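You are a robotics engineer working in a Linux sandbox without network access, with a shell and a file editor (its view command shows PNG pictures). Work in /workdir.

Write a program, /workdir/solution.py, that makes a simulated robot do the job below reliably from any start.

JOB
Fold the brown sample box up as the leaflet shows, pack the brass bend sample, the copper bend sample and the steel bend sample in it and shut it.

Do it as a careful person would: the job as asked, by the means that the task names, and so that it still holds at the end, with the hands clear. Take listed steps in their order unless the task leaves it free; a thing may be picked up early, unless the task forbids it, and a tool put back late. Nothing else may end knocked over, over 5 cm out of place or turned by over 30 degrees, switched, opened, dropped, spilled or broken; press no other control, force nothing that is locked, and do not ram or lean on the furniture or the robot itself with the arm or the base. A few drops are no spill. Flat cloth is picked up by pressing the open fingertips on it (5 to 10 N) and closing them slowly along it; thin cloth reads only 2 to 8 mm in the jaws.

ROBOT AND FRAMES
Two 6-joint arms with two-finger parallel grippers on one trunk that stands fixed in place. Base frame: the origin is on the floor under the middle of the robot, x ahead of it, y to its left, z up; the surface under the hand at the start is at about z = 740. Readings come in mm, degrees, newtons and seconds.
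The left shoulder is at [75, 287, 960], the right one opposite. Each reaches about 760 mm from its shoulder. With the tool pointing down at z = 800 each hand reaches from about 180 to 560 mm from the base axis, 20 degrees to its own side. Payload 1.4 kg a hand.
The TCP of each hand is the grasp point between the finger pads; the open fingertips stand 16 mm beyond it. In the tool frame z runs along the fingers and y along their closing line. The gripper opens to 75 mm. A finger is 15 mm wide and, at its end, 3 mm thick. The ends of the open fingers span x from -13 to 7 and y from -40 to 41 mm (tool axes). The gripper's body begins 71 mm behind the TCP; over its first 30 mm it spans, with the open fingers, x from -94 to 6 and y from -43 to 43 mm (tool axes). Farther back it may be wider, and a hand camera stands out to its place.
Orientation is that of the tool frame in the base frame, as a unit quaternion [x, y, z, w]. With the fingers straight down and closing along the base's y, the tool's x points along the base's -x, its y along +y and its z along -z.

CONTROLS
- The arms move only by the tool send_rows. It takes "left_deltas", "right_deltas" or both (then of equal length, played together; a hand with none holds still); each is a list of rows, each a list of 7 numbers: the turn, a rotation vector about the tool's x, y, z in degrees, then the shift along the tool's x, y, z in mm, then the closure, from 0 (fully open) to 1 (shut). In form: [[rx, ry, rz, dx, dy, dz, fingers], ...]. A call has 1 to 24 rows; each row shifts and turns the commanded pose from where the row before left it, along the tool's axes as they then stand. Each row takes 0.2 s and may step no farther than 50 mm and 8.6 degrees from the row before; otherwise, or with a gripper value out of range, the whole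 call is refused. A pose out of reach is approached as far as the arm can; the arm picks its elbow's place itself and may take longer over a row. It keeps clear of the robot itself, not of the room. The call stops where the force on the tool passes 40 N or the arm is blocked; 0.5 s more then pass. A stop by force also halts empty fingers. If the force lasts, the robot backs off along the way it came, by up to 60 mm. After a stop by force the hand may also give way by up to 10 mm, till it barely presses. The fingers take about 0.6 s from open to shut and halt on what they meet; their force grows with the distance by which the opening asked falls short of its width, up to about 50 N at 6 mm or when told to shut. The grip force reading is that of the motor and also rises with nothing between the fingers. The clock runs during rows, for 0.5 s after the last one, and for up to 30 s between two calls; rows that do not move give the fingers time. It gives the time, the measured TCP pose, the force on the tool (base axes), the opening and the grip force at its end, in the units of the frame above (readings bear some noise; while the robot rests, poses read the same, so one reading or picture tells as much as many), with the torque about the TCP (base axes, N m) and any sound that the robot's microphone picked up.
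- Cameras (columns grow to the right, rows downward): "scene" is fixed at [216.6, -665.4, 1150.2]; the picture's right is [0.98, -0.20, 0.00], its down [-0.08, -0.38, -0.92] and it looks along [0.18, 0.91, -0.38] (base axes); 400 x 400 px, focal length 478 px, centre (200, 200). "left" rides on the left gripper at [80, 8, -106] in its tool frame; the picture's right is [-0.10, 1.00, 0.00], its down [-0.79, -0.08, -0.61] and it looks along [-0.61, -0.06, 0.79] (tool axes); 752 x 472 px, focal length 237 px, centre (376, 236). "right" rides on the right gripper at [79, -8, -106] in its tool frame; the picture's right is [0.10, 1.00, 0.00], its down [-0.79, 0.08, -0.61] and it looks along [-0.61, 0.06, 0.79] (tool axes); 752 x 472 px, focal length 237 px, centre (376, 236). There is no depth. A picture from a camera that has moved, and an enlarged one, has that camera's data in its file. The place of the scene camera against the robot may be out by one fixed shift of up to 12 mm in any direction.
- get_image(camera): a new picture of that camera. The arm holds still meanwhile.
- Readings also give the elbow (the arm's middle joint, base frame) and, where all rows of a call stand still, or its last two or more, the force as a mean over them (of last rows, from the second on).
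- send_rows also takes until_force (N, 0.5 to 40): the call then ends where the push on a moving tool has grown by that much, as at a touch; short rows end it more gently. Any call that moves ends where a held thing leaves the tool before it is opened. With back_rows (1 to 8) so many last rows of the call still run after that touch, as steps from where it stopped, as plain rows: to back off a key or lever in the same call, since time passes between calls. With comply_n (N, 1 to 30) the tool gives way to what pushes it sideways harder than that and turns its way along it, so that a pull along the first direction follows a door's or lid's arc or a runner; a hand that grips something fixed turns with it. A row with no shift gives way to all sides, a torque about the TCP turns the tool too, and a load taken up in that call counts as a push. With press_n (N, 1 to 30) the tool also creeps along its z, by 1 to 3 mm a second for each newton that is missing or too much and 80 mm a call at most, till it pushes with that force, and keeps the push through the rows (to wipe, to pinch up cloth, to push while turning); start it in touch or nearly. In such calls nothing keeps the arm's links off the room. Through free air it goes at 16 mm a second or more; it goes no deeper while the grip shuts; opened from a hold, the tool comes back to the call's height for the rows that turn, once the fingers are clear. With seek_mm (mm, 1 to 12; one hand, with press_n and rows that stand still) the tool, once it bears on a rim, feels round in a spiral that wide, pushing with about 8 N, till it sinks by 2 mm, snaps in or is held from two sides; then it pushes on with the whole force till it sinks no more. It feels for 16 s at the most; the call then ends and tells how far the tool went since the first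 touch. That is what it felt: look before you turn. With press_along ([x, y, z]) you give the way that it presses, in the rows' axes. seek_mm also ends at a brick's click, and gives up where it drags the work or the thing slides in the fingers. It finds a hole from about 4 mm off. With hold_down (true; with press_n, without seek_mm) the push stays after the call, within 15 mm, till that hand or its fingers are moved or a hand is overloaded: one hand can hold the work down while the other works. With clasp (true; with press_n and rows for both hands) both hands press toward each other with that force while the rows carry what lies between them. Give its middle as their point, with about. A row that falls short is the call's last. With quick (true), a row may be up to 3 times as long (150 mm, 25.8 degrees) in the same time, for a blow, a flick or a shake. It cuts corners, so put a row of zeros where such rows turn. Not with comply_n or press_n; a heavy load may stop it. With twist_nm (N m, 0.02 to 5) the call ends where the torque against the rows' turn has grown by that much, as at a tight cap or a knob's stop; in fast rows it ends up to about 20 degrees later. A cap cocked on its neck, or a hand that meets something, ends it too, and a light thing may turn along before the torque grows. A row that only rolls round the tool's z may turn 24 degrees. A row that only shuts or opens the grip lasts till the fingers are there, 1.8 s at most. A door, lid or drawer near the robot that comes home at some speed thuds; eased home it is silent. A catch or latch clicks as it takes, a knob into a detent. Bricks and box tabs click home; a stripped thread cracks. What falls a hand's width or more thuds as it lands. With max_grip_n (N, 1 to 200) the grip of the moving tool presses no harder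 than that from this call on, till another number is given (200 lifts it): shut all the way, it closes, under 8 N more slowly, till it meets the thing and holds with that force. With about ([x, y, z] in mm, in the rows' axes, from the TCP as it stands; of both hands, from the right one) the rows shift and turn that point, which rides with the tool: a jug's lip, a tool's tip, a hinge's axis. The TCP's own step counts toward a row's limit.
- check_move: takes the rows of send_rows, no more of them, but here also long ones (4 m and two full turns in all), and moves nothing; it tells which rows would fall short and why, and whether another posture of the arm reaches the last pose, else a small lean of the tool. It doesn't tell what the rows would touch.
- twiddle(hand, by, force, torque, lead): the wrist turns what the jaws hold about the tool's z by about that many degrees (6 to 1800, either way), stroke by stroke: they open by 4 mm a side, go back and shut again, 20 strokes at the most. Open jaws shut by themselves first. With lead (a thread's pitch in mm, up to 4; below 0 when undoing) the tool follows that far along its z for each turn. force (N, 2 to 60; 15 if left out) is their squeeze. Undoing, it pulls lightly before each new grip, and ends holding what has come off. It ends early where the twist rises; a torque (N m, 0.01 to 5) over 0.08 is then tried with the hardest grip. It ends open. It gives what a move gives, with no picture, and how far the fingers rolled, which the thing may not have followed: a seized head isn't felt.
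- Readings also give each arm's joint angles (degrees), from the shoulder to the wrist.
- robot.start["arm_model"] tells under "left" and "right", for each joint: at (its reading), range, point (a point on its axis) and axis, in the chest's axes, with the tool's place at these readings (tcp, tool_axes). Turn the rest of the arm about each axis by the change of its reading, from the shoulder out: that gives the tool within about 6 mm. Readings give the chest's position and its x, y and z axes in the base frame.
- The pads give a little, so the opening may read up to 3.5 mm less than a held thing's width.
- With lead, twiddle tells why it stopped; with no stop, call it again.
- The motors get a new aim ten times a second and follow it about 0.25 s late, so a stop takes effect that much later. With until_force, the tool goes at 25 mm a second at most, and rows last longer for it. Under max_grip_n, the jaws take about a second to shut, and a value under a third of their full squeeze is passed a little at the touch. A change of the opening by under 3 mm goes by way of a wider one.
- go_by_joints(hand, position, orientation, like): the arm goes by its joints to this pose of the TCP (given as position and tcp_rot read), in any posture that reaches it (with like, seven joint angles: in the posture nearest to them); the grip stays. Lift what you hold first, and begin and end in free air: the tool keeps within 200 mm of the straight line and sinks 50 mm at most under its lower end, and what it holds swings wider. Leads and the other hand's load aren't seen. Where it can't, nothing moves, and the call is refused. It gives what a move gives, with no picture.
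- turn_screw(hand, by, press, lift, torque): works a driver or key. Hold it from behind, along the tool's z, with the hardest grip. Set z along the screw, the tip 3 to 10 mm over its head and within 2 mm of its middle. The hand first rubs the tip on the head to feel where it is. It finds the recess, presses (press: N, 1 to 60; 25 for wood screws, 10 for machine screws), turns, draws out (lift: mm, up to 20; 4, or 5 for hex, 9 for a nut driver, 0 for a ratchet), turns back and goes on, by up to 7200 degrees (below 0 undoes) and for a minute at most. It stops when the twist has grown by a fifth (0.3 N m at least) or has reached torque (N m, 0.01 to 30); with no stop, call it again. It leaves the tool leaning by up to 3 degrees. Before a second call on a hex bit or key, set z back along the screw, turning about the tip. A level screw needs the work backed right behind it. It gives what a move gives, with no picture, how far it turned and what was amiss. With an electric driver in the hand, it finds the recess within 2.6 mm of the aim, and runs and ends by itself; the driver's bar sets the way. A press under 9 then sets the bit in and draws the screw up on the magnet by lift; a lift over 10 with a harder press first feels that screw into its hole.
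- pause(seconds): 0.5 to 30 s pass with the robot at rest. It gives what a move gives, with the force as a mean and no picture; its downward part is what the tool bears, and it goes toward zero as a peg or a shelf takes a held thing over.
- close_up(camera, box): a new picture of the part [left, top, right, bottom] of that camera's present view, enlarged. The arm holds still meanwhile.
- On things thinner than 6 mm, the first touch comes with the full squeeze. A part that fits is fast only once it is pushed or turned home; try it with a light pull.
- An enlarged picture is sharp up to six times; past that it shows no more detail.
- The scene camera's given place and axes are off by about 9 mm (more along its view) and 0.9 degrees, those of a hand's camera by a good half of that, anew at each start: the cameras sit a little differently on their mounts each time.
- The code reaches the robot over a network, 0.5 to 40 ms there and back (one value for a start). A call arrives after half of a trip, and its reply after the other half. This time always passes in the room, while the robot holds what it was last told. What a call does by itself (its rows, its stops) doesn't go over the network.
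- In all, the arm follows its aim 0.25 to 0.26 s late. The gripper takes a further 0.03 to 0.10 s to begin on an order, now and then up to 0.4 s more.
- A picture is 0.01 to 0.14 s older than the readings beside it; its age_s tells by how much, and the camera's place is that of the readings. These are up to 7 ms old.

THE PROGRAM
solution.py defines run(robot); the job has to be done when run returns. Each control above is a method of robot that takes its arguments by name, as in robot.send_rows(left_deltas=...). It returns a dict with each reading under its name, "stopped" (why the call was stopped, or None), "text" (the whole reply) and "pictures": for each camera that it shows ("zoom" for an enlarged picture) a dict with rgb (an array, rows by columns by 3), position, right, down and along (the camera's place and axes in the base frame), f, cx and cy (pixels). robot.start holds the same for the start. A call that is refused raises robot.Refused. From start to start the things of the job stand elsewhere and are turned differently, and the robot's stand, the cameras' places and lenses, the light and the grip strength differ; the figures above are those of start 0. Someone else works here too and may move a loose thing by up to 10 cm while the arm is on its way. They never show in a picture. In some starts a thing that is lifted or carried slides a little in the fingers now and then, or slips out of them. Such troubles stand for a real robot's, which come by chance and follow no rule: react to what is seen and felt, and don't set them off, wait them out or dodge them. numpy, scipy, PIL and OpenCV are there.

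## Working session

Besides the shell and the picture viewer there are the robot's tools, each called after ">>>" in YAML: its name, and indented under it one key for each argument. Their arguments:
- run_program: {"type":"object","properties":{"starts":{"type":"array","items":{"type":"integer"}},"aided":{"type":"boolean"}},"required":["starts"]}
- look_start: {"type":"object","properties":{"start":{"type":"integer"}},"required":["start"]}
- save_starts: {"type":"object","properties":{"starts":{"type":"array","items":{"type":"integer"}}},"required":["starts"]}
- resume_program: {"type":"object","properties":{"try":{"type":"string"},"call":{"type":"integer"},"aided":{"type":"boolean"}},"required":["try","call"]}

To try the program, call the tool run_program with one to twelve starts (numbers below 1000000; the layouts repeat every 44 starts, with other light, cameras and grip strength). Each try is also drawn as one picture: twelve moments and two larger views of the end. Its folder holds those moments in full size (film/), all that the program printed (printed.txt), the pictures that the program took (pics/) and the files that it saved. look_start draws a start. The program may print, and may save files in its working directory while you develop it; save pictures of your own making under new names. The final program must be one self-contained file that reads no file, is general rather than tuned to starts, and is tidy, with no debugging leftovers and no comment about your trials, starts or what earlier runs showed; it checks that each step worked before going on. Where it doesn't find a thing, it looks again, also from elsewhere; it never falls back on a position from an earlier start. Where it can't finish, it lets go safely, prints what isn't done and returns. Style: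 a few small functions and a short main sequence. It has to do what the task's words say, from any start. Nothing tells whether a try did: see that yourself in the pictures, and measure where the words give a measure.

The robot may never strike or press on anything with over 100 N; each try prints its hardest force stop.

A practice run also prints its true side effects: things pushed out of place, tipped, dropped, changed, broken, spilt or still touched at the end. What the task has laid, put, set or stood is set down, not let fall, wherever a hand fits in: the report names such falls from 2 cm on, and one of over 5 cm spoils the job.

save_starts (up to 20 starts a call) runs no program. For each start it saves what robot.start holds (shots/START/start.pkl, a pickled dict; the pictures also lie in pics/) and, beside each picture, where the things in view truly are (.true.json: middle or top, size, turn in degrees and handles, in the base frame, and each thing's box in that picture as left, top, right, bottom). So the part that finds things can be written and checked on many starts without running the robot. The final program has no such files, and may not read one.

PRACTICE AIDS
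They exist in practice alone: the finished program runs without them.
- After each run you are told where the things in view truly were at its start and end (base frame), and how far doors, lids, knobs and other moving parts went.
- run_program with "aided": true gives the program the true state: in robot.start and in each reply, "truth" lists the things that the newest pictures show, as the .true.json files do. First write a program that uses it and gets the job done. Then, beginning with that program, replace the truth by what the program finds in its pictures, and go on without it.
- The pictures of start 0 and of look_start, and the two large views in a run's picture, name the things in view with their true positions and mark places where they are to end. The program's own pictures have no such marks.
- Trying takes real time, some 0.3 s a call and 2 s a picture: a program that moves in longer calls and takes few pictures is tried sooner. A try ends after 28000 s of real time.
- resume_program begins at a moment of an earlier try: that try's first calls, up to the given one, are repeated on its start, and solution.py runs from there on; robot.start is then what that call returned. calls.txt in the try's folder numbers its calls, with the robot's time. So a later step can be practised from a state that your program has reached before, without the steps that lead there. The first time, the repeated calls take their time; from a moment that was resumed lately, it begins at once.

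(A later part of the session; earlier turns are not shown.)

```bash
cd /workdir; cat src/a_geom.py src/b_box.py src/c_arm.py
```

```text
"""Fold the sample box as its leaflet shows, pack the three bend samples and shut it.

Box frame: origin under the middle of the base, u across the box, v toward the lid, z up.
Lengths are in mm, forces in N, and angles in degrees except for the arms' joints.
"""
import contextlib
import math
import re

import cv2
import numpy as np
from scipy.ndimage import map_coordinates
from scipy.spatial.transform import Rotation

TABLE = 740.0
DOWN = np.diag([-1.0, 1.0, -1.0])
TIP = np.array([0.0, 0.0, 16.0])


class Trouble(Exception):
    """A step did not go as it should."""


# ---------------------------------------------------------------- geometry

def vec(*values):
    return np.array(values, float)


def sin(degrees):
    return math.sin(math.radians(degrees))


def cos(degrees):
    return math.cos(math.radians(degrees))


def rotv(v):
    angle = math.sqrt(np.dot(v, v))
    if angle < 1e-12:
        return np.eye(3)
    x, y, z = np.divide(v, angle)
    K = np.array([[0, -z, y], [z, 0, -x], [-y, x, 0]])
    return np.eye(3) + math.sin(angle) * K + (1 - math.cos(angle)) * K @ K


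def logr(R):
    return Rotation.from_matrix(R).as_rotvec()


def rot(x=0.0, y=0.0, z=0.0):
    return rotv(np.radians([x, y, z]))


def pose(R, p):
    T = np.eye(4)
    T[:3, :3], T[:3, 3] = R, p
    return T


def inv(T):
    return pose(T[:3, :3].T, -T[:3, :3].T @ T[:3, 3])


def at(T, points):
    return np.asarray(points, float) @ T[:3, :3].T + T[:3, 3]


def raised(T, height):
    return pose(np.eye(3), [0, 0, height]) @ T


def axes_pose(axes, p):
    U, _, V = np.linalg.svd(np.array(axes).T)
    return pose(U @ V, p)


def tool_pose(place, yaw=0.0, roll=0.0, pitch=0.0, point=TIP):
    """The pose of a tool that points down, then is turned and leaned, with a point of it at a place."""
    R = rot(z=yaw) @ DOWN @ rot(x=roll) @ rot(y=pitch)
    return pose(R, np.array(place, float) - R @ point)


def between(A, B, mm=30.0, degrees=7.0, pivot=TIP, least=1):
    """Evenly spaced poses after A up to B, on which the pivot goes straight."""
    turn = logr(A[:3, :3].T @ B[:3, :3])
    a, b = at(A, pivot), at(B, pivot)
    n = max(least, math.ceil(np.linalg.norm(b - a) / mm), math.ceil(np.degrees(np.linalg.norm(turn)) / degrees))
    turned = [(t, A[:3, :3] @ rotv(t * turn)) for t in np.arange(1, n + 1) / n]
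    return [pose(R, a + t * (b - a) - R @ pivot) for t, R in turned]


# ---------------------------------------------------------------- the box

CARD = 3.0


def mirrored(outline):
    return [(-u, v) for u, v in reversed(outline)]


def whole(half):
    return half + mirrored(half)


def strip(u, v0, v1):
    return whole([(u, v0), (u, v1)])


SIDE = [(79, -80.6), (130.4, -80.6), (130.4, 80.6), (79, 80.6)]
FRONT_EAR = [(82.5, -140), (118.5, -140), (128.5, -120), (128.5, -80.6), (82.5, -80.6)]
BACK_EAR = [(82.5, 80.6), (128.5, 80.6), (128.5, 118.5), (118.5, 138.5), (82.5, 138.5)]
WING = [(74.6, 140), (80, 140.5), (90, 145), (100, 155), (110, 172), (118, 188), (118, 269), (74.6, 285)]
INNER = [(27, -190.5), (28, -193.5), (59, -193.5), (60, -190.5), (74, -190.5), (77, -142)]
SLOT = [(25.5, -80), (62, -80), (62, -75), (25.5, -75)]

# name: the panel it hangs on, a point of its crease, the way it points when flat, its outline
PANELS = {
    'base': (None, (0, 0), (0, 1), strip(79, -84.2, 84.2)),
    'near side': ('base', (-79, 0), (-1, 0), mirrored(SIDE)),
    'far side': ('base', (79, 0), (1, 0), SIDE),
    'near front ear': ('near side', (-105.5, -80.6), (0, -1), mirrored(FRONT_EAR)),
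    'far front ear': ('far side', (105.5, -80.6), (0, -1), FRONT_EAR),
    'near back ear': ('near side', (-105.5, 80.6), (0, 1), mirrored(BACK_EAR)),
    'far back ear': ('far side', (105.5, 80.6), (0, 1), BACK_EAR),
    'front wall': ('base', (0, -84.2), (0, -1), strip(80.5, -135.1, -84.2)),
    'wall top': ('front wall', (0, -135.1), (0, -1), strip(77, -142, -135.1)),
    'inner wall': ('wall top', (-18, -142), (0, -1), whole(INNER)),
    'back wall': ('base', (0, 84.2), (0, 1), strip(79, 84.2, 135.1)),
    'lid': ('back wall', (0, 135.1), (0, 1), strip(74.6, 135.1, 293.4)),
    'near wing': ('lid', (-74.6, 228), (-1, 0), mirrored(WING)),
    'far wing': ('lid', (74.6, 228), (1, 0), WING),
    'tuck': ('lid', (0, 293.4), (0, 1), whole([(70, 293.4), (58.5, 335)])),
}
NAMES = list(PANELS)


def panel_map():
    """Which panel lies at each quarter mm of the flat blank, counted from 1."""
    labels = np.zeros((2200, 1120), np.uint8)
    shapes = [(k + 1, panel[3]) for k, panel in enumerate(PANELS.values())]
    for label, outline in shapes + [(0, SLOT), (0, mirrored(SLOT))]:
        cv2.fillPoly(labels, [np.round((np.array(outline) + (140, 200)) * 4).astype(np.int32)], label)
    return labels


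def rim_points(step=5.0):
    """Points on both faces along all edges: place, direction of the edge, panel."""
    rows = []
    shapes = [(k, panel[3]) for k, panel in enumerate(PANELS.values())]
    for k, outline in shapes + [(0, SLOT), (0, mirrored(SLOT))]:
        for a, b in zip(np.array(outline, float), np.roll(outline, -1, 0)):
            length = np.linalg.norm(b - a)
            count = int((length - 2) / step)
            for t in (np.arange(count) + 0.5) / max(count, 1):
                rows += [[*(a + t * (b - a)), z, *(b - a) / length, 0, k] for z in (0, CARD)]
    rows = np.array(rows)
    return rows[:, :3], rows[:, 3:6], rows[:, 6].astype(int)


LABELS = panel_map()
RIM, RIM_WAY, RIM_PANEL = rim_points()


def crease(name):
    """A point on a panel's crease and the axis that folds it up, on the flat blank."""
    _, (u, v), (du, dv), _ = PANELS[name]
    return vec(u, v, CARD / 2), vec(dv, -du, 0)


def folded(angles):
    """The pose of each panel in the box frame."""
    poses = [np.eye(4)]
    for name, angle in zip(NAMES[1:], angles[1:]):
        point, axis = crease(name)
        R = rotv(axis * math.radians(angle))
        poses.append(poses[NAMES.index(PANELS[name][0])] @ pose(R, point - R @ point))
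    return np.array(poses)


def carries(name, other):
    return other is not None and (other == name or carries(name, PANELS[other][0]))


CARRIES = np.array([[carries(a, b) for b in NAMES] for a in NAMES])


def box_frame(place):
    return pose(rot(z=place[2]), [place[0], place[1], TABLE])


# ---------------------------------------------------------------- pictures

class Picture:
    """A camera picture, its colours evened out by the green of the table."""

    def __init__(self, data):
        self.f, self.centre = data['f'], vec(data['cx'], data['cy']) - 0.5
        self.given = axes_pose([data['right'], data['down'], data['along']], data['position'])
        rgb = cv2.GaussianBlur(data['rgb'].astype(np.float32), (0, 0), 0.7) + 1
        table = rgb[(rgb[..., 1] > 1.12 * rgb[..., 0]) & (rgb[..., 1] > rgb[..., 2]) & (rgb[..., 1] > 60)]
        if len(table) > 2000:
            rgb *= (vec(0.76, 1, 0.86) / np.median(table / table[:, 1:2], 0)).astype(np.float32)
        self.rgb = rgb
        red, green, blue = np.moveaxis(rgb, 2, 0)
        self.card = (red > 1.08 * green) & (red < 1.5 * green) & (blue < 0.87 * green) & (blue > 0.52 * green) & (red > 40)
        self.table = (red < 0.9 * green) & (blue < green) & (green > 32)
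        self.redness = red - green

    def metal(self, name):
        red, green, blue = np.moveaxis(self.rgb, 2, 0)
        yellowish = blue < 1.24 * green - 0.5 * red
        return {'brass': yellowish & (blue < 0.58 * green) & (red > 30), 'copper': ~yellowish & (red > 1.45 * green) & (red > 45),
                'steel': (blue > 0.93 * green) & (red > 0.87 * green) & (red < 1.12 * green) & (green > 30)}[name]

    def pixels(self, points):
        return self.centre + self.f * points[..., :2] / np.maximum(points[..., 2:], 1e-3)

    def rays(self, pixels):
        return np.concatenate([(pixels - self.centre) / self.f, np.ones_like(pixels[..., :1])], -1)

    def read(self, layer, pixels, order=0):
        return map_coordinates(layer, [pixels[..., 1], pixels[..., 0]], order=order)

    def from_above(self, view, layer, grid, height=0.0):
        """A layer of the picture, laid onto a level grid of places; 0 where the camera doesn't see them well."""
        points = at(inv(view), np.insert(grid, 2, TABLE + height, -1))
        seen = (points[..., 2] > 30) & (np.linalg.norm(points, axis=-1) < 2.4 * (view[2, 3] - TABLE))
        return self.read(layer.astype(np.float32), self.pixels(points), 1) * seen


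def covered(poses, rays):
    """Which rays from the camera meet a panel; the panels' poses are in the camera's frame."""
    hit = np.zeros(len(rays), bool)
    for k, T in enumerate(poses):
        eye, ways = inv(T)[:3, 3], rays @ T[:3, :3]
        for z in (0, CARD / 2, CARD):
            depth = (z - eye[2]) / (ways[:, 2] + 1e-12)
            cell = np.clip((eye[:2] + depth[:, None] * ways[:, :2] + (140.1, 200.1)) * 4, 0, (1119, 2199)).astype(int)
            hit |= (depth > 0) & (LABELS[cell[:, 1], cell[:, 0]] == k + 1)
    return hit


def rim_in(poses, which):
    T = poses[RIM_PANEL[which]]
    return np.einsum('nij,nj->ni', T[:, :3, :3], RIM[which]) + T[:, :3, 3]


def silhouette(picture, poses, panels):
    """The rim points of these panels that bound the box in a picture, their pixels and outward normals."""
    which = np.nonzero(panels[RIM_PANEL])[0]
    points = rim_in(poses, which)
    pixels = picture.pixels(points)
    way = picture.pixels(points + np.einsum('nij,nj->ni', poses[RIM_PANEL[which], :3, :3], RIM_WAY[which])) - pixels
    normals = way[:, ::-1] * (1, -1) / (np.linalg.norm(way, axis=1)[:, None] + 1e-9)
    inside = (points[:, 2] > 30) & (pixels > 4).all(1) & (pixels < np.array(picture.card.shape[::-1]) - 5).all(1)
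    which, pixels, normals = which[inside], pixels[inside], normals[inside]
    step = normals * (0.35 * picture.f / points[inside, 2:])
    ahead, behind = (covered(poses, picture.rays(pixels + way * step)) for way in (1, -1))
    normals[ahead] *= -1
    keep = (ahead != behind) & ~covered(poses, picture.rays(pixels + 4.5 * normals))
    return which[keep], pixels[keep], normals[keep]


def find_edges(picture, pixels, normals, reach):
    """How far along each normal the nearest edge from card to table lies, or nan."""
    offsets = np.arange(-reach - 3, reach + 3.1, 0.5)
    line = pixels[:, None] + normals[:, None] * offsets[:, None]
    card, table = (picture.read(layer.view(np.uint8), line) > 0 for layer in (picture.card, picture.table))
    redness = picture.read(picture.redness, line, 1)
    fall = redness[:, 3:-9] + redness[:, 4:-8] - redness[:, 8:-4] - redness[:, 9:-3]
    score = fall * ((card[:, :-12] | card[:, 2:-10]) & (table[:, 12:] | table[:, 10:-2]))
    best = (score * (1 - 0.4 * abs(offsets[6:-6]) / reach)).argmax(1).clip(2, fall.shape[1] - 3)
    near = best[:, None] + np.arange(-2, 3)
    best = np.take_along_axis(near, np.take_along_axis(fall, near, 1).argmax(1)[:, None], 1)[:, 0].clip(1, fall.shape[1] - 2)
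    before, peak, after = (fall[np.arange(len(best)), best + k] for k in (-1, 0, 1))
    shift = np.clip(0.5 * (after - before) / np.maximum(2 * peak - before - after, 1e-3), -1, 1)
    return np.where(score.max(1, initial=0) > 15, offsets[6:-6][best] + 0.5 * shift, np.nan)


# ---------------------------------------------------------------- the arms

JOINTS = [0, 1, 3, 4, 5, 6]
EASY = np.radians([0, 40, 90, 40, 90, 0])
STIFFNESS = vec(80, 80, 80, 10, 10, 10) * 1000
# An arm's errors: joint offsets, sag, shift and tilt of its base, shift and turn of its camera, play.
ARM_ERROR = np.r_[np.zeros(6), -0.4, -0.1, -2, -2.5, np.zeros(17)]
ARM_DOUBT = np.r_[1, 1.5, 1.5, 2.5, 2, 3, 0.5, 0.5, 0.7, 1, 10, 5, 6, 0.5, 1, 5, 5, 5, 0.6, 0.6, 0.6, [0.12] * 6]
FINGERTIPS = np.array([[6, -39.4, 16], [6, 39.4, 16]])


class Chain:
    """The kinematics of an arm as its motors read it."""

    def __init__(self, model, chest):
        self.zero, self.limits = (np.radians(np.array(model[key])[JOINTS]) for key in ('at', 'range'))
        self.points = np.array(model['point'])[JOINTS] + chest
        self.axes = np.array(model['axis'])[JOINTS]
        self.axes /= np.linalg.norm(self.axes, axis=1)[:, None]
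        self.tool = axes_pose(model['tool_axes'], np.array(model['tcp']) + chest)

    def links(self, q):
        """The tool's pose, and a point and the axis of each joint."""
        R, shift, points, axes = np.eye(3), np.zeros(3), [], []
        for point, axis, angle in zip(self.points, self.axes, q - self.zero):
            points.append(R @ point + shift)
            axes.append(R @ axis)
            R = R @ rotv(axis * angle)
            shift = points[-1] - R @ point
        return pose(R, shift) @ self.tool, np.array(points), np.array(axes)

    def forward(self, q):
        return self.links(q)[0]

    def levers(self, q, point):
        """How a point of the tool moves with each joint."""
        T, points, axes = self.links(q)
        return np.cross(axes, at(T, point) - points)

    def inverse(self, goal, q):
        """Joint angles for a pose, and by how much they miss it."""
        for _ in range(40):
            T, points, axes = self.links(q)
            miss = np.r_[goal[:3, 3] - T[:3, 3], 200 * logr(goal[:3, :3] @ T[:3, :3].T)]
            if miss @ miss < 0.01:
                break
            J = np.vstack([np.cross(axes, T[:3, 3] - points).T, 200 * axes.T])
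            step = np.linalg.solve(J.T @ J + 25 * np.eye(6), J.T @ miss)
            q = np.clip(q + step * min(1, 0.4 / abs(step).max()), *self.limits.T)
        return q, np.linalg.norm(miss)


class Arm:
    """An arm with soft joints: where it really is, and what to order so that it goes and pushes as wanted."""

    def __init__(self, start, name, slots, state):
        self.name, self.slots, self.state = name, slots, state
        self.chain = Chain(start['arm_model'][name], vec(0, 0, 960))
        self.take(start)
        self.mount = inv(self.reading) @ Picture(start['pictures'][name]).given
        self.ordered, self.opening, self.point, self.brightest = self.reading, 75.0, TIP, 0
        self.calibrated = False
        self.relax()

    def relax(self):
        """Drops all aims and pushes."""
        self.aim, self.goal = self.q, self.pose
        self.lead, self.bias, self.push = np.zeros(6), np.zeros(6), np.zeros(3)

    def take(self, reply):
        name = self.name
        self.reading = pose(Rotation.from_quat(reply[name + '_tcp_rot']).as_matrix(), reply[name + '_position'])
        self.q = self.chain.inverse(self.reading, np.radians(np.array(reply[name + '_joint angles'])[JOINTS]))[0]
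        self.gap, self.grip = reply[name + '_finger_gap'], reply[name + '_gripper_force']

    def load(self, q):
        return self.chain.levers(q, (-44, 0, -100))[:, 2] / 300

    def real(self, q, error=None):
        error = self.state[self.slots] if error is None else error
        T = self.chain.forward(q + np.radians(error[:6] + error[21:] + np.r_[0, error[6:10], 0] * self.load(q)))
        base, R = self.chain.points[0], rot(*error[13:15])
        return pose(R, base + error[10:13] - R @ base) @ T

    @property
    def pose(self):
        return self.real(self.q)

    def lens(self, error):
        return self.mount @ pose(rot(*error[18:21]), error[15:18])

    def view(self, error, q=None):
        return self.real(self.q if q is None else q, error) @ self.lens(error)

    def solve(self, goal, q):
        for _ in range(2):
            q, miss = self.chain.inverse(goal @ inv(self.real(q)) @ self.chain.forward(q), q)
        return q, miss

    def order(self):
        """The pose to order: ahead of the aim by the joints' friction and by what the push needs."""
        load = abs(self.load(self.aim))
        friction = np.radians([0.22, 0.35 + 0.6 * load[1], 0.45 + 0.25 * load[2], 0.65, 0.6, 0.6])
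        levers = self.chain.levers(self.aim, self.point)
        strain = levers @ self.push / STIFFNESS
        q = self.aim + self.lead * friction + self.bias + strain / max(1, np.linalg.norm(strain @ levers) / 104)
        return self.chain.forward(np.clip(q, self.chain.limits[:, 0] + 0.02, self.chain.limits[:, 1] - 0.02))

    def head_for(self, goal):
        q, miss = self.solve(goal, self.aim)
        if miss > 8:
            raise Trouble(f'the {self.name} hand cannot reach')
        self.lead = np.clip(self.lead + (q - self.aim) / math.radians(0.25), -1, 1)
        self.aim, self.goal = q, goal

    def easy(self, goal, gap=75):
        """Whether a pose lies well within the joints' ranges and clear of the robot's stand."""
        parts = at(goal, [self.mount[:3, 3], (0, gap / 2, 16), (0, -gap / 2, 16), (-94, 30, -80), (-94, -30, -80)])
        if ((parts[:, 0] < (218, 195, 195, 195, 195)) & (parts[:, 2] < (893, 875, 875, 875, 875))).any():
            return False
        q, miss = self.solve(goal, EASY)
        q = np.degrees(q)
        return miss < 1 and q[2] > 35 and abs(q[3]) < 80 and abs(q[5]) < 110

    def bearing(self, place):
        x, y = place[:2] - self.chain.points[0, :2]
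        return math.degrees(math.atan2(y, x))

    def distance(self, places):
        return np.linalg.norm(places[..., :2] - self.chain.points[0, :2], axis=-1)

    def leaned(self, goal, gap=75):
        """The pose, leaned about the fingertips as far as is needed to reach it."""
        tip = at(goal, TIP)
        axis = np.cross(tip - self.chain.points[0], [0, 0, 1])
        for angle in np.radians([*range(0, 76, 5), -5, -10, -15, -20]):
            R = rotv(axis / np.linalg.norm(axis) * angle) @ goal[:3, :3]
            if self.easy(pose(R, tip - R @ TIP), gap):
                return pose(R, tip - R @ TIP)
        raise Trouble(f'the {self.name} hand cannot reach')


class SceneCamera:
    name = 'scene'

    def __init__(self, start, slots):
        self.slots, self.picture = slots, Picture(start['pictures']['scene'])

    def view(self, error):
        return self.picture.given @ pose(rot(*error[3:]), error[:3])
```

```bash
cd /workdir; cat src/d_rig.py src/e_look.py
```

```text
# ---------------------------------------------------------------- the robot and what it knows

PLACE, ANGLES = np.arange(60, 63), np.arange(63, 63 + len(NAMES))
PLAY = np.r_[21:27, 48:54]


class Rig:
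    """The robot, with one joint estimate of its own errors and of the box's place and folds."""

    def __init__(self, robot):
        self.robot = robot
        self.state = np.r_[ARM_ERROR, ARM_ERROR, np.zeros(9 + len(NAMES))]
        self.cov = np.diag(np.r_[ARM_DOUBT, ARM_DOUBT, [10] * 3, [1] * 3, 15, 15, 4, [0.1] * len(NAMES)] ** 2)
        self.left = Arm(robot.start, 'left', np.arange(27), self.state)
        self.right = Arm(robot.start, 'right', np.arange(27, 54), self.state)
        self.scene = SceneCamera(robot.start, np.arange(54, 60))
        self.table, self.samples, self.packed, self.clicks = None, {}, set(), 0

    @property
    def box(self):
        return box_frame(self.state[PLACE])

    def angle(self, name):
        return self.state[ANGLES[NAMES.index(name)]]

    def forget(self, slots, value, doubt):
        self.state[slots] = value
        self.cov[slots, :] = self.cov[:, slots] = 0
        self.cov[slots, slots] = np.square(doubt)

    def expect(self, name, angle, doubt):
        self.forget(ANGLES[NAMES.index(name)], angle, doubt)

    def loosen(self, mm, degrees):
        self.cov[PLACE, PLACE] += np.square([mm, mm, degrees])

    def tool(self, *arguments):
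        """A tool pose given in the box frame."""
        return self.box @ tool_pose(*arguments)

    def where(self, arm):
        return at(inv(self.box) @ arm.pose, arm.point)

    def picture(self, eye, window=None):
        if window is None:
            return Picture(self.robot.get_image(camera=eye.name)['pictures'][eye.name])
        return Picture(self.robot.close_up(camera=eye.name, box=window)['pictures']['zoom'])

    def send(self, orders, **options):
        """Sends lists of (pose, opening) to the arms, after asking whether they can follow."""
        first, count = 0, max(len(rows) for rows in orders.values())
        while first < count:
            call, ends, last = {}, {}, min(count, first + 24)
            for arm, rows in orders.items():
                T, deltas = arm.ordered, []
                for k in range(first, last):
                    target, opening = rows[min(k, len(rows) - 1)]
                    step = inv(T) @ target
                    turn, shift = logr(step[:3, :3]), step[:3, 3]
                    part = 1 / max(1, np.linalg.norm(turn) / math.radians(8.5), np.linalg.norm(shift) / 49)
                    deltas.append(np.r_[np.degrees(turn * part), shift * part, np.clip(1 - opening / 75, 0, 1)].tolist())
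                    T = T @ pose(rotv(turn * part), shift * part)
                call[arm.name + '_deltas'], ends[arm] = deltas, T
            verdict = self.robot.check_move(**call)['text']
            if 'short' in verdict:
                raise Trouble(verdict[:200])
            reply = self.robot.send_rows(**call, **options)
            stop = reply['stopped']
            self.clicks += str(reply.get('heard')).count('click')
            for arm in (self.left, self.right):
                arm.take(reply)
                arm.ordered = arm.reading if stop else ends.get(arm, arm.ordered)
            if not stop:
                first = last
            elif 'left the tool' in stop:
                first, count = first + int(re.search(r'row (\d+)', stop).group(1)) - 1, count + 2
                for arm in {self.left, self.right} - set(orders):
                    self.send({arm: [(arm.order(), arm.opening)] * 3})
            else:
                raise Trouble(stop)

    def play(self, paths, hold=0, **options):
        """Moves arms along paths. A step is a pose, or a pose with new push, point or opening."""
        orders = {arm: [] for arm in paths}
        try:
            for arm, rows in orders.items():
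                for step in paths[arm]:
                    goal, changes = step if isinstance(step, tuple) else (step, {})
                    vars(arm).update(changes)
                    arm.head_for(goal)
                    rows.append((arm.order(), arm.opening))
                rows += rows[-1:] * hold
            self.send(orders, **options)
        except Trouble:
            for arm in paths:
                arm.relax()
            raise

    def go(self, arm, goal, mm=30, degrees=7, hold=0, **options):
        self.play({arm: between(arm.goal, goal, mm, degrees)}, hold, **options)

    def fly(self, arm, goal, hold=0, **options):
        """Goes to a pose through free air, by the joints, and no lower than on the straight line."""
        line = between(arm.goal, goal, 32, 6.5)
        joints = np.linspace(arm.aim, arm.solve(goal, EASY)[0], len(line) + 1)[1:-1]
        path = [raised(T, max(0, (at(straight, TIP) - at(T, TIP))[2])) for T, straight in zip(map(arm.real, joints), line)]
        self.play({arm: path + [goal]}, hold, **options)

    def ramp(self, arm, goals, force):
        """A path on which the push changes evenly to a force given in the box frame."""
        change = self.box[:3, :3] @ force - arm.push
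        return [(goal, dict(push=arm.push + change * (k + 1) / len(goals))) for k, goal in enumerate(goals)]

    def press(self, arm, force, goal=None, mm=3, rows=4, hold=1):
        goals = between(arm.goal, arm.goal if goal is None else goal, mm, 3, arm.point, rows)
        self.play({arm: self.ramp(arm, goals, force)}, hold)

    def settle(self, arm, tolerance=1.0, tries=2):
        """Takes up what friction has left between the tool and its goal."""
        for _ in range(tries):
            if np.linalg.norm(at(arm.pose, arm.point) - at(arm.goal, arm.point)) < tolerance:
                return
            miss = arm.aim - arm.q
            off = abs(miss) > math.radians(0.08)
            short = off & (miss * arm.lead > 0)
            arm.bias = np.clip(arm.bias + 0.8 * miss * short, -0.02, 0.02)
            arm.lead = np.where(off & ~short, np.sign(miss), arm.lead)
            self.send({arm: [(arm.order(), arm.opening)] * 2})

    def land(self, arm, goal, force):
        """Sets the tool down by position and only then builds up a push, which would drive it aside in the air."""
        self.go(arm, raised(goal, 9), hold=2)
        self.settle(arm, 1.5)
        self.go(arm, raised(goal, -5), mm=3.5, hold=1)
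        self.press(arm, force, goal, rows=5)

    def feel(self, arm, goal):
        """How much higher than a pose the tool really meets what lies under it."""
        self.go(arm, raised(goal, 10), mm=15, hold=2)
        self.settle(arm, 1.5)
        self.go(arm, raised(goal, -9), mm=3, hold=2)
        return (at(arm.pose, arm.point) - at(goal, arm.point))[2]

    def lift(self, arm, height):
        if arm.push.any():
            self.press(arm, np.zeros(3), hold=0)
        self.go(arm, raised(arm.goal, height), mm=15)


# ---------------------------------------------------------------- seeing the box

def seen_from(eye, state):
    return inv(eye.view(state[eye.slots])) @ box_frame(state[PLACE])


def edge_slopes(rig, eye, picture, which, normals):
    """How far each rim point moves along its normal with each number of the state."""
    view = seen_from(eye, rig.state)
    poses = view @ folded(rig.state[ANGLES])
    points = rim_in(poses, which)
    pull = np.c_[normals, -(normals * points[:, :2]).sum(1) / points[:, 2]] * picture.f / points[:, 2:]
    slopes = np.zeros((len(which), len(rig.state)))
    for slot in np.r_[eye.slots, PLACE]:
        nudged = rig.state.copy()
        nudged[slot] += 0.01
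        slopes[:, slot] = ((at(seen_from(eye, nudged) @ inv(view), points) - points) * pull).sum(1) / 0.01
    for k, name in enumerate(NAMES[1:], 1):
        point, axis = crease(name)
        swing = np.cross(poses[k, :3, :3] @ axis, points - at(poses[k], point))
        slopes[:, ANGLES[k]] = np.radians((swing * pull).sum(1)) * CARRIES[k, RIM_PANEL[which]]
    return slopes


def best_angle(rig, eye, picture, name, low, likely, high):
    """The fold of a panel at which most of the box's outline lies on edges in the picture."""
    view, angles, k = seen_from(eye, rig.state), rig.state[ANGLES], NAMES.index(name)
    tried, scores = np.arange(low, high + 1, 1.5), []
    for angles[k] in tried:
        _, pixels, normals = silhouette(picture, view @ folded(angles), CARRIES[k])
        offsets = find_edges(picture, pixels, normals, 3)
        on_table = picture.read(picture.table.view(np.uint8), pixels - 3 * normals)
        scores.append(np.nansum(1 / (1 + offsets ** 2)) - 0.5 * on_table.sum() - 0.04 * abs(angles[k] - likely))
    return tried[np.argmax(scores)]


def fit_box(rig, eye, picture, ranges=None, place=None):
    """Fits the whole estimate to a picture; ranges gives the least, likely and most of uncertain folds.

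    The fit sets out from the place of the box, if one is given. Returns the number of outline points that then lie on an edge, and of those that miss.
    """
    ranges = ranges or {}
    rig.forget(PLAY, 0, ARM_DOUBT[-1])
    for name, (_, likely, _) in ranges.items():
        rig.expect(name, likely, 8)
    prior, firmness = rig.state.copy(), np.linalg.inv(rig.cov)
    panels = ~CARRIES[[NAMES.index(name) for name in ranges]].any(0)
    if place is not None:
        rig.state[PLACE] = place
    for reach in (12, 8, 5, 3, 2) if place is None else (20, 12, 8, 5, 3, 2):
        if reach == 3:
            for name, limits in ranges.items():
                slot = ANGLES[NAMES.index(name)]
                prior[slot] = rig.state[slot] = best_angle(rig, eye, picture, name, *limits)
            panels[:] = True
        which, pixels, normals = silhouette(picture, seen_from(eye, rig.state) @ folded(rig.state[ANGLES]), panels)
        offsets = find_edges(picture, pixels, normals, reach)
        found = np.isfinite(offsets)
        slopes, change = edge_slopes(rig, eye, picture, which[found], normals[found]), np.zeros(len(prior))
        for _ in range(4):
            misses = offsets[found] - slopes @ change
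            weighed = slopes.T / (1 + (misses / (0.3 + reach / 6)) ** 2) / 1.2 ** 2
            total = firmness + weighed @ slopes
            change += np.linalg.solve(total, weighed @ misses - firmness @ (rig.state + change - prior))
        rig.state += change
    rig.cov = np.linalg.inv(total)
    rig.forget(PLAY, 0, ARM_DOUBT[-1])
    astray = picture.read(picture.table.view(np.uint8), pixels - 3 * normals) | picture.read(picture.card.view(np.uint8), pixels + 3 * normals)
    return int((abs(misses) < 1.2).sum()), int((astray[~found] > 0).sum())


def search_box(rig, eye, picture, shifts, turns):
    """The place, among shifts and turns of the present one, at which the outline fits the picture best."""
    view, place = inv(eye.view(rig.state[eye.slots])), rig.state[PLACE]
    poses = folded(rig.state[ANGLES])
    grid = np.mgrid[-150:151:14, -210:351:14, 3:4].reshape(3, -1).T.astype(float)
    cells = np.clip((grid[:, :2] + (140, 200)) * 4, 0, (1119, 2199)).astype(int)
    labels = LABELS[cells[:, 1], cells[:, 0]].astype(int)
    T = poses[labels[labels > 0] - 1]
    points = np.einsum('nij,nj->ni', T[:, :3, :3], grid[labels > 0]) + T[:, :3, 3]
    worth = cv2.GaussianBlur(picture.card - picture.table.astype(np.float32), (0, 0), 2)
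    offsets = np.array([(x, y, 0) for x in shifts[0] for y in shifts[1]], float)
    scores = [picture.read(worth, picture.pixels(at(view, at(box_frame(place + (0, 0, turn)), points) + offsets[:, None]))).sum(1)
              for turn in turns]
    turn, offset = np.unravel_index(np.argmax(scores), np.shape(scores))
    return place + offsets[offset] + (0, 0, turns[turn])


def find_fingertips(brightest, guesses):
    """The pixels of both open fingertips in the brightest of several pictures, where only the fingers are dark."""
    tips = []
    for corner in guesses.astype(int) - (30, 25):
        patch = cv2.resize(brightest[corner[1]:corner[1] + 60, corner[0]:corner[0] + 60], None, fx=5, fy=5, interpolation=cv2.INTER_CUBIC)
        level = (np.percentile(patch[-40:], 15) + np.percentile(patch[:100], 30)) / 2
        for _ in range(2):
            labels = cv2.connectedComponents((patch < level).astype(np.uint8))[1]
            rows, columns = np.nonzero(labels == np.bincount(labels[-1], minlength=2)[1:].argmax() + 1)
            top = rows.min()
            column = int(round(columns[rows < top + 8].mean()))
            level = (np.median(patch[top + 25:top + 35, column - 3:column + 4])
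                     + np.median(patch[max(0, top - 25):max(1, top - 12), column - 10:column + 11])) / 2
        tips.append(corner + vec(column + 0.5, top) / 5 - 0.5)
    return np.array(tips)


def fit_fingertips(rig, arm, picture):
    """Finds how the hand's camera sits, from where it shows the fingertips."""
    def expected(state):
        return picture.pixels(at(inv(arm.lens(state[arm.slots])), FINGERTIPS)).ravel()

    misses = find_fingertips(arm.brightest, expected(rig.state).reshape(2, 2)).ravel() - expected(rig.state)
    slopes = np.array([expected(rig.state + nudge) - expected(rig.state) for nudge in np.eye(len(rig.state)) * 0.01]).T / 0.01
    gain = rig.cov @ slopes.T @ np.linalg.inv(slopes @ rig.cov @ slopes.T + np.eye(4) * 0.4 ** 2)
    rig.state += gain @ misses
    rig.cov -= gain @ slopes @ rig.cov


# ---------------------------------------------------------------- looking round

def look(rig, arm, goal=None, ranges=None):
    """Takes a picture, from a new pose if one is given, and fits the estimate to it; None if the box isn't seen."""
    if goal is not None:
        rig.fly(arm, goal, hold=2)
    picture = rig.picture(arm)
    if arm.gap > 73:
        arm.brightest = np.maximum(arm.brightest, picture.rgb[..., :2].max(2))
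    before = rig.state.copy(), rig.cov.copy()
    good, bad = fit_box(rig, arm, picture, ranges)
    if good > 3 * bad + 20:
        return picture
    fits = [(15, before), (good - bad + 10, (rig.state.copy(), rig.cov))]
    rig.state[:], rig.cov = before[0], before[1].copy()
    place = search_box(rig, arm, picture, [np.arange(-120, 121, 8)] * 2, np.arange(-40, 41, 4))
    rig.loosen(*(40, 10) if arm.calibrated else (0, 0))
    good, bad = fit_box(rig, arm, picture, ranges, place)
    _, best = max(fits + [(good - bad, (rig.state.copy(), rig.cov))], key=lambda fit: fit[0])
    rig.state[:], rig.cov = best
    return None if best is before else picture


def park(rig, arm):
    """Takes a hand up and out to its own side, open."""
    goal = tool_pose((300, 380 if arm is rig.left else -330, TABLE + 195))
    if np.linalg.norm((goal - arm.goal)[:3, 3]) > 20:
        if at(arm.goal, TIP)[2] < TABLE + 65:
            rig.lift(arm, TABLE + 70 - at(arm.goal, TIP)[2])
        arm.opening, arm.point = 75, TIP
        rig.fly(arm, goal)


def find_box(rig):
    picture = Picture(rig.robot.start['pictures']['left'])
    rig.state[PLACE] = (400, 120, 15)
    rig.state[PLACE] = search_box(rig, rig.left, picture, (np.arange(-200, 201, 16), np.arange(-250, 251, 16)), np.arange(-90, 91, 6))
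    fit_box(rig, rig.left, picture, place=rig.state[PLACE])


# place of the fingertips in the box frame, yaw, roll and pitch
VIEWS = {'left': [((-20, 0, 130), 0, 0, 10), ((-20, 60, 70), -90, 15, 0), ((20, 40, 70), -90, -20, -10),
                  ((0, 230, 70), -80, 0, 0), ((0, 200, 70), 0, -15, 10)],
         'right': [((0, -60, 120), 10, 0, 0), ((-20, -60, 60), 70, -15, 0), ((20, -40, 60), 0, -35, 5),
                   ((20, -110, 60), 0, 15, -10), ((-30, -60, 70), -40, -10, 0)]}


def calibrate(rig, arm):
    """Learns an arm's errors from pictures of the blank."""
    picture = None
    for place, yaw, *lean in VIEWS[arm.name]:
        x, y, z = at(rig.box, place)
        bearing = arm.bearing(vec(x, y))
        goal = tool_pose((max(x, 290), y, z), np.clip(yaw + rig.state[PLACE[2]], bearing - 95, bearing + 95), *lean)
        picture = look(rig, arm, arm.leaned(goal)) or picture
    if picture is None:
        raise Trouble('the box is not to be seen')
    fit_fingertips(rig, arm, picture)
    arm.calibrated = True


def sight(rig, arm, goal):
    """A picture from a pose, and where the camera then is."""
    arm.opening, arm.point = 75, TIP
    rig.fly(arm, goal, hold=2)
    return rig.picture(arm), arm.view(rig.state[arm.slots])


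def look_round(rig, arm, places):
    sights = [sight(rig, arm, arm.leaned(tool_pose((x, y, TABLE + 170), yaw))) for x, y, yaw in places]
    park(rig, arm)
    return sights


LEFT_VIEWS = [(380, 400, 0), (300, 250, 0), (400, 130, -20)]
RIGHT_VIEWS = [(400, 40, 20), (300, -80, 60), (480, -130, 10), (330, -230, 0), (470, -290, -20)]
CELL = 4
GRID = np.moveaxis(np.mgrid[120:860:CELL, -560:700:CELL], 0, -1).astype(float)


def disc(radius):
    return cv2.getStructuringElement(cv2.MORPH_ELLIPSE, (2 * int(radius) + 1,) * 2)


def hull_of(mask):
    return cv2.fillConvexPoly(np.zeros(mask.shape, np.uint8), cv2.convexHull(cv2.findNonZero(mask.astype(np.uint8))), 1)


def largest(mask):
    labels = cv2.connectedComponents(mask.astype(np.uint8))[1]
    return labels == np.bincount(labels.ravel(), minlength=2)[1:].argmax() + 1


def depth_in(mask):
    """How far each cell lies inside a region; below zero outside it."""
    inner, outer = (cv2.distanceTransform((mask == side).astype(np.uint8), cv2.DIST_L2, 5) for side in (1, 0))
    return CELL * (inner - outer - 0.5 * np.sign(inner - outer))


class Table:
    """Where the table is, and how far it is free of the leaflet and whatever else stands at its back."""

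    def __init__(self, rig, sights):
        green = sum(picture.from_above(view, picture.table, GRID) > 0.5 for picture, view in sights) > 0
        cells = np.clip((at(inv(rig.box), np.insert(GRID, 2, TABLE, -1))[..., :2] + (140, 200)) * 4, 0, (1119, 2199)).astype(int)
        blank = cv2.dilate(LABELS[cells[..., 1], cells[..., 0]], disc(1)) > 0
        free = largest(cv2.morphologyEx((green | blank).astype(np.uint8), cv2.MORPH_OPEN, disc(2)))
        self.top = depth_in(hull_of(free & green & ~blank))
        for sample in rig.samples.values():
            free |= np.linalg.norm(GRID - sample[:2], axis=2) < 42
        free = cv2.morphologyEx(free.astype(np.uint8), cv2.MORPH_CLOSE, disc(2))
        self.free = depth_in(~largest((free == 0) & (GRID[..., 0] > 420)))

    @staticmethod
    def read(layer, places):
        return map_coordinates(layer, np.moveaxis((places[..., :2] - GRID[0, 0]) / CELL, -1, 0), order=1, mode='nearest')


# name: its width, and its place in the tray
SAMPLES = {'copper': (50, (28, 4)), 'brass': (32, (-32, -22)), 'steel': (36, (-32, 29))}


def spot_sample(name, sights, near=None):
    """The place where pictures show most of a metal's colour with table or card all round it, or None."""
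    ring = (disc(12) - np.pad(disc(9), 3)).astype(np.float32)
    score = 0
    for picture, view in sights:
        metal, ground = (picture.from_above(view, layer, GRID, 10) for layer in (picture.metal(name), picture.table | picture.card))
        score += cv2.GaussianBlur(metal, (0, 0), 3) * np.clip((cv2.filter2D(ground, -1, ring / ring.sum()) - 0.55) / 0.35, 0, 1)
    score *= GRID[..., 1] < 400 if near is None else np.linalg.norm(GRID - near[:2], axis=2) < 140
    return np.r_[GRID.reshape(-1, 2)[score.argmax()], 0] if score.max() > 0.15 else None


def sample_pose(name, picture, view, guess):
    """A sample's middle, and the direction of its length, along which most of its edges run."""
    grid = np.moveaxis(np.mgrid[-50:51, -50:51], 0, -1) + guess[:2]
    metal = picture.from_above(view, picture.metal(name), grid, 13) > 0.5
    metal = cv2.morphologyEx(metal.astype(np.uint8), cv2.MORPH_OPEN, disc(1))
    body = hull_of(largest(cv2.morphologyEx(metal, cv2.MORPH_CLOSE, disc(7))))
    dx, dy = np.gradient(picture.from_above(view, np.log(picture.rgb.sum(2)), grid, 13))
    edges = (dx + 1j * dy)[cv2.dilate(body, disc(2)) > 0]
    weight, way = np.minimum(abs(edges), 0.15) ** 2, np.angle(edges)
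    yaw = np.angle((weight * np.exp(4j * way)).sum()) / 4
    across = (weight * np.cos(2 * (way - yaw))).sum() > 0
    return np.r_[grid[body > 0].mean(0), math.degrees(yaw) + 90 * across]


def survey(rig):
    """Finds the blank, learns the arms' errors from it, maps the table and finds the samples."""
    find_box(rig)
    park(rig, rig.right)
    calibrate(rig, rig.left)
    sights = look_round(rig, rig.left, LEFT_VIEWS)
    calibrate(rig, rig.right)
    sights += look_round(rig, rig.right, RIGHT_VIEWS)
    found = {name: spot_sample(name, sights) for name in SAMPLES}
    rig.samples = {name: place for name, place in found.items() if place is not None}
    rig.table = Table(rig, sights)


def find_sample(rig, name):
    """Looks closely at a sample; where it isn't, looks over the whole table for it."""
    arm = rig.right
    park(rig, rig.left)
    for _ in range(4):
        guess = rig.samples.pop(name, None)
        guess = spot_sample(name, look_round(rig, arm, RIGHT_VIEWS)) if guess is None else guess
        if guess is None:
            continue
        bearing, reach = arm.bearing(guess), np.clip(arm.distance(guess) + 45, 300, 520)
        x, y = arm.chain.points[0, :2] + reach * vec(cos(bearing), sin(bearing))
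        picture, view = sight(rig, arm, arm.leaned(tool_pose((max(x, 240), y, TABLE + 85), bearing)))
        place = spot_sample(name, [(picture, view)], guess)
        if place is not None:
            rig.samples[name] = sample_pose(name, picture, view, place)
            if np.linalg.norm((place - guess)[:2]) < 30:
                return rig.samples[name]
    raise Trouble(f'the {name} sample is not to be seen')
```

```bash
cd /workdir; cat src/f_move.py
```

```text
# ---------------------------------------------------------------- moving things about

def set_opening(rig, arm, opening, **options):
    arm.opening = opening
    rig.play({arm: [arm.goal] * 4}, **options)


def slide(rig, ways, force):
    """Presses shut fingertips on something and draws it over the table; ways gives each hand's poses."""
    for arm, way in ways.items():
        arm.opening, arm.point = 0, TIP
        rig.fly(arm, raised(way[0], 60), max_grip_n=20)
        rig.land(arm, way[0], (0, 0, -force))
    paths = {}
    for arm, way in ways.items():
        steps = np.diff([at(T, TIP) for T in way], axis=0)
        pushes = 0.5 * force * steps / np.maximum(np.linalg.norm(steps, axis=1, keepdims=True), 0.5) - (0, 0, force)
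        paths[arm] = [(way[0], dict(push=arm.push + t * (pushes[0] - arm.push))) for t in (0.3, 0.6, 0.8)]
        paths[arm] += [(T, dict(push=push)) for T, push in zip(way[1:], pushes)]
    rig.play(paths, 2)
    rig.play({arm: rig.ramp(arm, [arm.goal] * 4, np.zeros(3)) + between(arm.goal, raised(arm.goal, 60), 15) for arm in ways})


def passage(rig, target):
    """Places of the box on its way to a target."""
    change = target - rig.state[PLACE]
    return np.linspace(rig.state[PLACE], target, 3 + int((np.linalg.norm(change[:2]) + 3 * abs(change[2])) / 7))


def riding(rig, arm, places, point, yaw):
    """The poses of a hand that stays on a point of the box while that goes through these places."""
    spots = np.array([at(box_frame(place), (*point, CARD)) for place in places])
    if Table.read(rig.table.top, spots).min() < 10 or (arm is rig.right and arm.distance(spots).max() > 590):
        raise Trouble('there is no hold on the blank')
    ends = [arm.leaned(tool_pose(spot, yaw, 0, -15), 0) for spot in spots[[0, -1]]]
    turns = [ends[0]] + between(*ends, math.inf, math.inf, least=len(spots) - 1)
    return [pose(T[:3, :3], spot - T[:3, :3] @ TIP) for T, spot in zip(turns, spots)]


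def drag(rig, target):
    """Slides the blank; it takes both hands to turn it, so one alone first brings it within their reach."""
    places, turn = passage(rig, target), target[2] - rig.state[PLACE[2]]
    ways = None
    if abs(turn) > 3:
        with contextlib.suppress(Trouble):
            ways = {rig.left: riding(rig, rig.left, places, (np.clip(-turn, -45, 45), 190), -70),
                    rig.right: riding(rig, rig.right, places, (0, -40), 90)}
    park(rig, rig.right)
    if ways is None:
        places[:, 2] = places[0, 2]
        ways = {rig.left: riding(rig, rig.left, places, (0, 0), -70)}
    slide(rig, ways, 12)
    rig.state[PLACE] = places[-1]
    park(rig, rig.right)
    rig.loosen(15, 6)
    overlook(rig)


def overlook(rig):
    """Finds the box again from high above."""
    arm = rig.left
    arm.opening, arm.point = 75, TIP
    x, y, _ = at(rig.box, (0, 20, 0))
    look(rig, arm, arm.leaned(tool_pose((max(x, 290), y, TABLE + 130), -70)))


def look_at_front(rig, ranges=None):
    rig.right.opening, rig.right.point = 75, TIP
    rig.loosen(3, 2)
    look(rig, rig.right, rig.tool((-30, -140, 100), 0, -10, -10), ranges)


def grip_front(rig):
    """Holds the tray by its front wall."""
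    arm = rig.right
    arm.opening, arm.point = 35, TIP
    goal = rig.tool((-15, -80.7, 27), 0, 0, -20)
    rig.fly(arm, raised(goal, 50))
    rig.go(arm, goal, mm=12, hold=1)
    rig.settle(arm)
    set_opening(rig, arm, 0, max_grip_n=30)
    if not 6 < arm.gap < 16:
        raise Trouble('the front wall is not in the hand')


def let_go(rig, arm):
    rig.press(arm, np.zeros(3), hold=0)
    set_opening(rig, arm, 30)
    rig.lift(arm, 55)


def tow(rig, target):
    """Slides the tray by its front wall."""
    arm = rig.right
    park(rig, rig.left)
    look_at_front(rig)
    grip_front(rig)
    rig.go(arm, box_frame(target) @ inv(rig.box) @ arm.goal, mm=10, degrees=2, hold=1)
    rig.settle(arm, 2)
    rig.state[PLACE] = target
    rig.loosen(6, 4)
    let_go(rig, arm)
    look_at_front(rig)


# the least and the most x, y and turn of the box at which the hands can do a part of the job, and the best
FOR_SIDES = vec(350, 125, -8), vec(412, 200, 12), vec(400, 150, 0)
FOR_FRONT = vec(380, 120, -8), vec(413, 162, 10), vec(400, 150, 0)
FOR_PACKING = vec(365, 0, -8), vec(420, 85, 8), vec(395, 40, 0)
FOR_FLAPS = vec(345, 5, -6), vec(425, 90, 14), vec(395, 40, 0)
FOR_LID = vec(375, 10, -4), vec(412, 65, 4), vec(395, 40, 0)


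def is_flat(rig):
    return rig.angle('inner wall') < 70


def room(rig, places, bounds, finger):
    """By how many mm the box at each place, and a finger beside it, keep within what is allowed."""
    rim = rim_in(folded(rig.state[ANGLES]), np.arange(0, len(RIM), 10))
    points = np.array([[-64, -70, 0], [-64, 230, 0], [0, -205 if is_flat(rig) else -70, 0], finger, *rim])
    spots = places[:, :1] + 1j * places[:, 1:2] + np.exp(1j * np.radians(places[:, 2:])) * (points[:, 0] + 1j * points[:, 1])
    spots = np.stack([spots.real, spots.imag], -1)
    margins = [Table.read(rig.table.top, spots[:, :3]), Table.read(rig.table.free, spots[:, 3:]) - 4, spots[:, 3:4, 0] - 247,
               (places - bounds[0]) * (1, 1, 2.5), (bounds[1] - places) * (1, 1, 2.5)]
    return np.hstack(margins).min(1)


def best_place(rig, bounds, finger=(0, 0, 0)):
    places = np.stack(np.meshgrid(*map(np.arange, bounds[0], bounds[1] + 1, (4, 10, 2))), -1).reshape(-1, 3)
    margins = room(rig, places, bounds, finger)
    best = (np.minimum(margins, 14) - 0.05 * np.linalg.norm((places - bounds[2]) * (1, 0.5, 3), axis=1)).argmax()
    return places[best], margins[best]


def arrange(rig, bounds, finger=(0, 0, 0)):
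    """Moves the box, if need be, to where there is room to work on it; tells whether it did."""
    for moves in range(6):
        target, margin = best_place(rig, bounds, finger)
        if room(rig, rig.state[None, PLACE], bounds, finger)[0] >= min(0, margin - 6 - moves):
            return moves > 0
        clear_way(rig, passage(rig, target))
        (drag if is_flat(rig) else tow)(rig, target)
    raise Trouble('the box does not go where there is room for it')


def gap_to_box(rig, spots, places):
    """How far spots lie from the box, and from the room a hand needs before it, wherever it is among these places."""
    if is_flat(rig):
        low, high = vec((-131, -140), (-77, -195), (-5, -280)), vec((131, 335), (77, 0), (50, 0))
    else:
        low, high = vec((-88, -105)), vec((88, 335))
    gaps = []
    for place in places:
        inside = at(inv(box_frame(place)), np.insert(spots[..., :2], 2, TABLE, -1))[..., None, :2]
        gaps.append(np.linalg.norm(np.maximum(np.maximum(low - inside, inside - high), 0), axis=-1).min(-1))
    return np.min(gaps, 0)


def free_spots(rig, name, places):
    """Spots on the table to set a sample aside, the best first."""
    spots = GRID[::2, ::2].reshape(-1, 2)
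    far = rig.right.distance(spots)
    places = [*places[::4], places[-1], best_place(rig, FOR_FRONT)[0] if is_flat(rig) else places[-1]]
    margins = [gap_to_box(rig, spots, places) - 62, 2 * Table.read(rig.table.top, spots) - 90,
               Table.read(rig.table.free, spots) - 42, (520 - far) / 3, far - 250, spots[:, 0] - 262]
    margins += [np.linalg.norm(spots - other[:2], axis=1) - 80 for key, other in rig.samples.items() if key != name]
    cost = (np.minimum(margins, 0) ** 2).sum(0) + 0.3 * np.linalg.norm(spots - rig.samples[name][:2], axis=1)
    return spots[np.argsort(cost)[:100]]


def grasp_for(arm, sample, pitches):
    """A pose that takes a sample by its two long walls, and its pitch; None where there is none."""
    for pitch in pitches:
        for roll in (0, -10, 10):
            for yaw in sorted(sample[2] + 180 * np.arange(-2, 3), key=lambda yaw: abs(yaw - arm.bearing(sample)))[:2]:
                goal = tool_pose((*sample[:2], TABLE + 3), yaw, roll, pitch)
                if arm.easy(goal) and arm.easy(raised(goal, 45)):
                    return goal, pitch
    return None


def take(rig, name, goal):
    arm = rig.right
    arm.opening, arm.point = min(SAMPLES[name][0] + 24, 72), TIP
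    rig.fly(arm, raised(goal, 62))
    rig.go(arm, raised(goal, 25), hold=2)
    rig.settle(arm, 2)
    height = rig.feel(arm, goal)
    if height < 8:
        rig.go(arm, raised(goal, height + 5), hold=1)
        rig.settle(arm, 1.5)
        set_opening(rig, arm, 0, max_grip_n=30)
    note2(rig, arm, name, height)
    rig.go(arm, raised(goal, 45), mm=10, hold=1)
    return height < 8 and arm.gap > 12


def put(rig, goal, height):
    """Carries what the right hand holds at a height and sets it down; False if it was lost on the way."""
    arm = rig.right
    rig.go(arm, raised(goal, height), mm=22, hold=1)
    rig.settle(arm, 1.5)
    held = arm.gap > 12
    if held:
        rig.go(arm, raised(goal, 14), mm=12, hold=1)
        rig.settle(arm, 1.5)
        rig.go(arm, raised(goal, -3), mm=4, hold=2)
        held = arm.gap > 12
        set_opening(rig, arm, arm.gap + 12)
    rig.go(arm, raised(goal, 75), mm=15)
    return held


def rake(rig, name, spot):
    """Draws a sample toward a spot with the fingertips pressed on it."""
    arm, sample = rig.right, rig.samples[name][:2]
    way = (spot - sample) / max(1, np.linalg.norm(spot - sample) / 120)
    start = vec(*(sample - 4 * way / np.linalg.norm(way)), TABLE + 12)
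    for turn in (70, 45, 20, -70):
        with contextlib.suppress(Trouble):
            first, last = (arm.leaned(tool_pose(place, arm.bearing(start) + turn), 0) for place in (start, start + (*way, 0)))
            break
    else:
        raise Trouble(f'the {name} sample is out of reach')
    slide(rig, {arm: [first] + between(first, last, 7, 3, least=2)}, 5)
    rig.samples[name][:2] += way


def set_aside(rig, name, places):
    """Takes a sample to a free spot, or draws it toward one if it can't be taken."""
    arm, spots = rig.right, free_spots(rig, name, places)
    grasp = grasp_for(arm, rig.samples[name], (-20, -30, 0, 20))
    if grasp is None:
        rake(rig, name, spots[0])
    elif take(rig, name, grasp[0]):
        goals = (tool_pose((*spot, TABLE + 3), yaw, 0, grasp[1]) for spot in spots for yaw in (arm.bearing(spot), 80))
        goal = next((goal for goal in goals if arm.easy(goal) and arm.easy(raised(goal, 45))), grasp[0])
        if put(rig, goal, 45):
            rig.samples[name][:2] = at(goal, TIP)[:2]
    elif np.linalg.norm(rig.samples[name] - find_sample(rig, name)) < 15:
        rake(rig, name, spots[0])


def clear_way(rig, places):
    """Sets aside the samples that lie in the way of the box at these places, the nearest first."""
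    for name in sorted(rig.samples, key=lambda name: rig.right.distance(rig.samples[name])):
        if name not in rig.packed and gap_to_box(rig, rig.samples[name], places) < 42:
            for _ in range(7):
                if gap_to_box(rig, find_sample(rig, name), places) > 38:
                    break
                set_aside(rig, name, places)
            else:
                raise Trouble(f'the {name} sample stays in the way')


def in_tray(rig, sample):
    return at(inv(rig.box), (*sample[:2], TABLE))[:2]


def pack(rig, name):
    """Lays a sample in its place in the tray."""
    arm, slot = rig.right, vec(*SAMPLES[name][1], CARD + 3)
    for _ in range(8):
        sample = find_sample(rig, name)
        place = in_tray(rig, sample)
        if (abs(place) < (43, 42)).all():
            rig.packed.add(name)
            return
        grasp = grasp_for(arm, sample, (-20, -28))
        if (abs(place) < 80).all():
            rake(rig, name, at(rig.box, slot * 0.7)[:2])
        elif grasp is None:
            set_aside(rig, name, rig.state[None, PLACE])
        elif take(rig, name, grasp[0]):
            brink = place * min(1, 140 / abs(place).max())
            for height in (48, 78):
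                rig.go(arm, arm.leaned(rig.tool((*brink, height), 0, 0, grasp[1])), mm=22)
            if put(rig, rig.tool(slot, 0, 0, grasp[1]), 72):
                sample[:2] = at(rig.box, slot)[:2]
        elif np.linalg.norm(sample - find_sample(rig, name)) < 15:
            rake(rig, name, free_spots(rig, name, rig.state[None, PLACE])[0])
    raise Trouble(f'the {name} sample is not packed')
```

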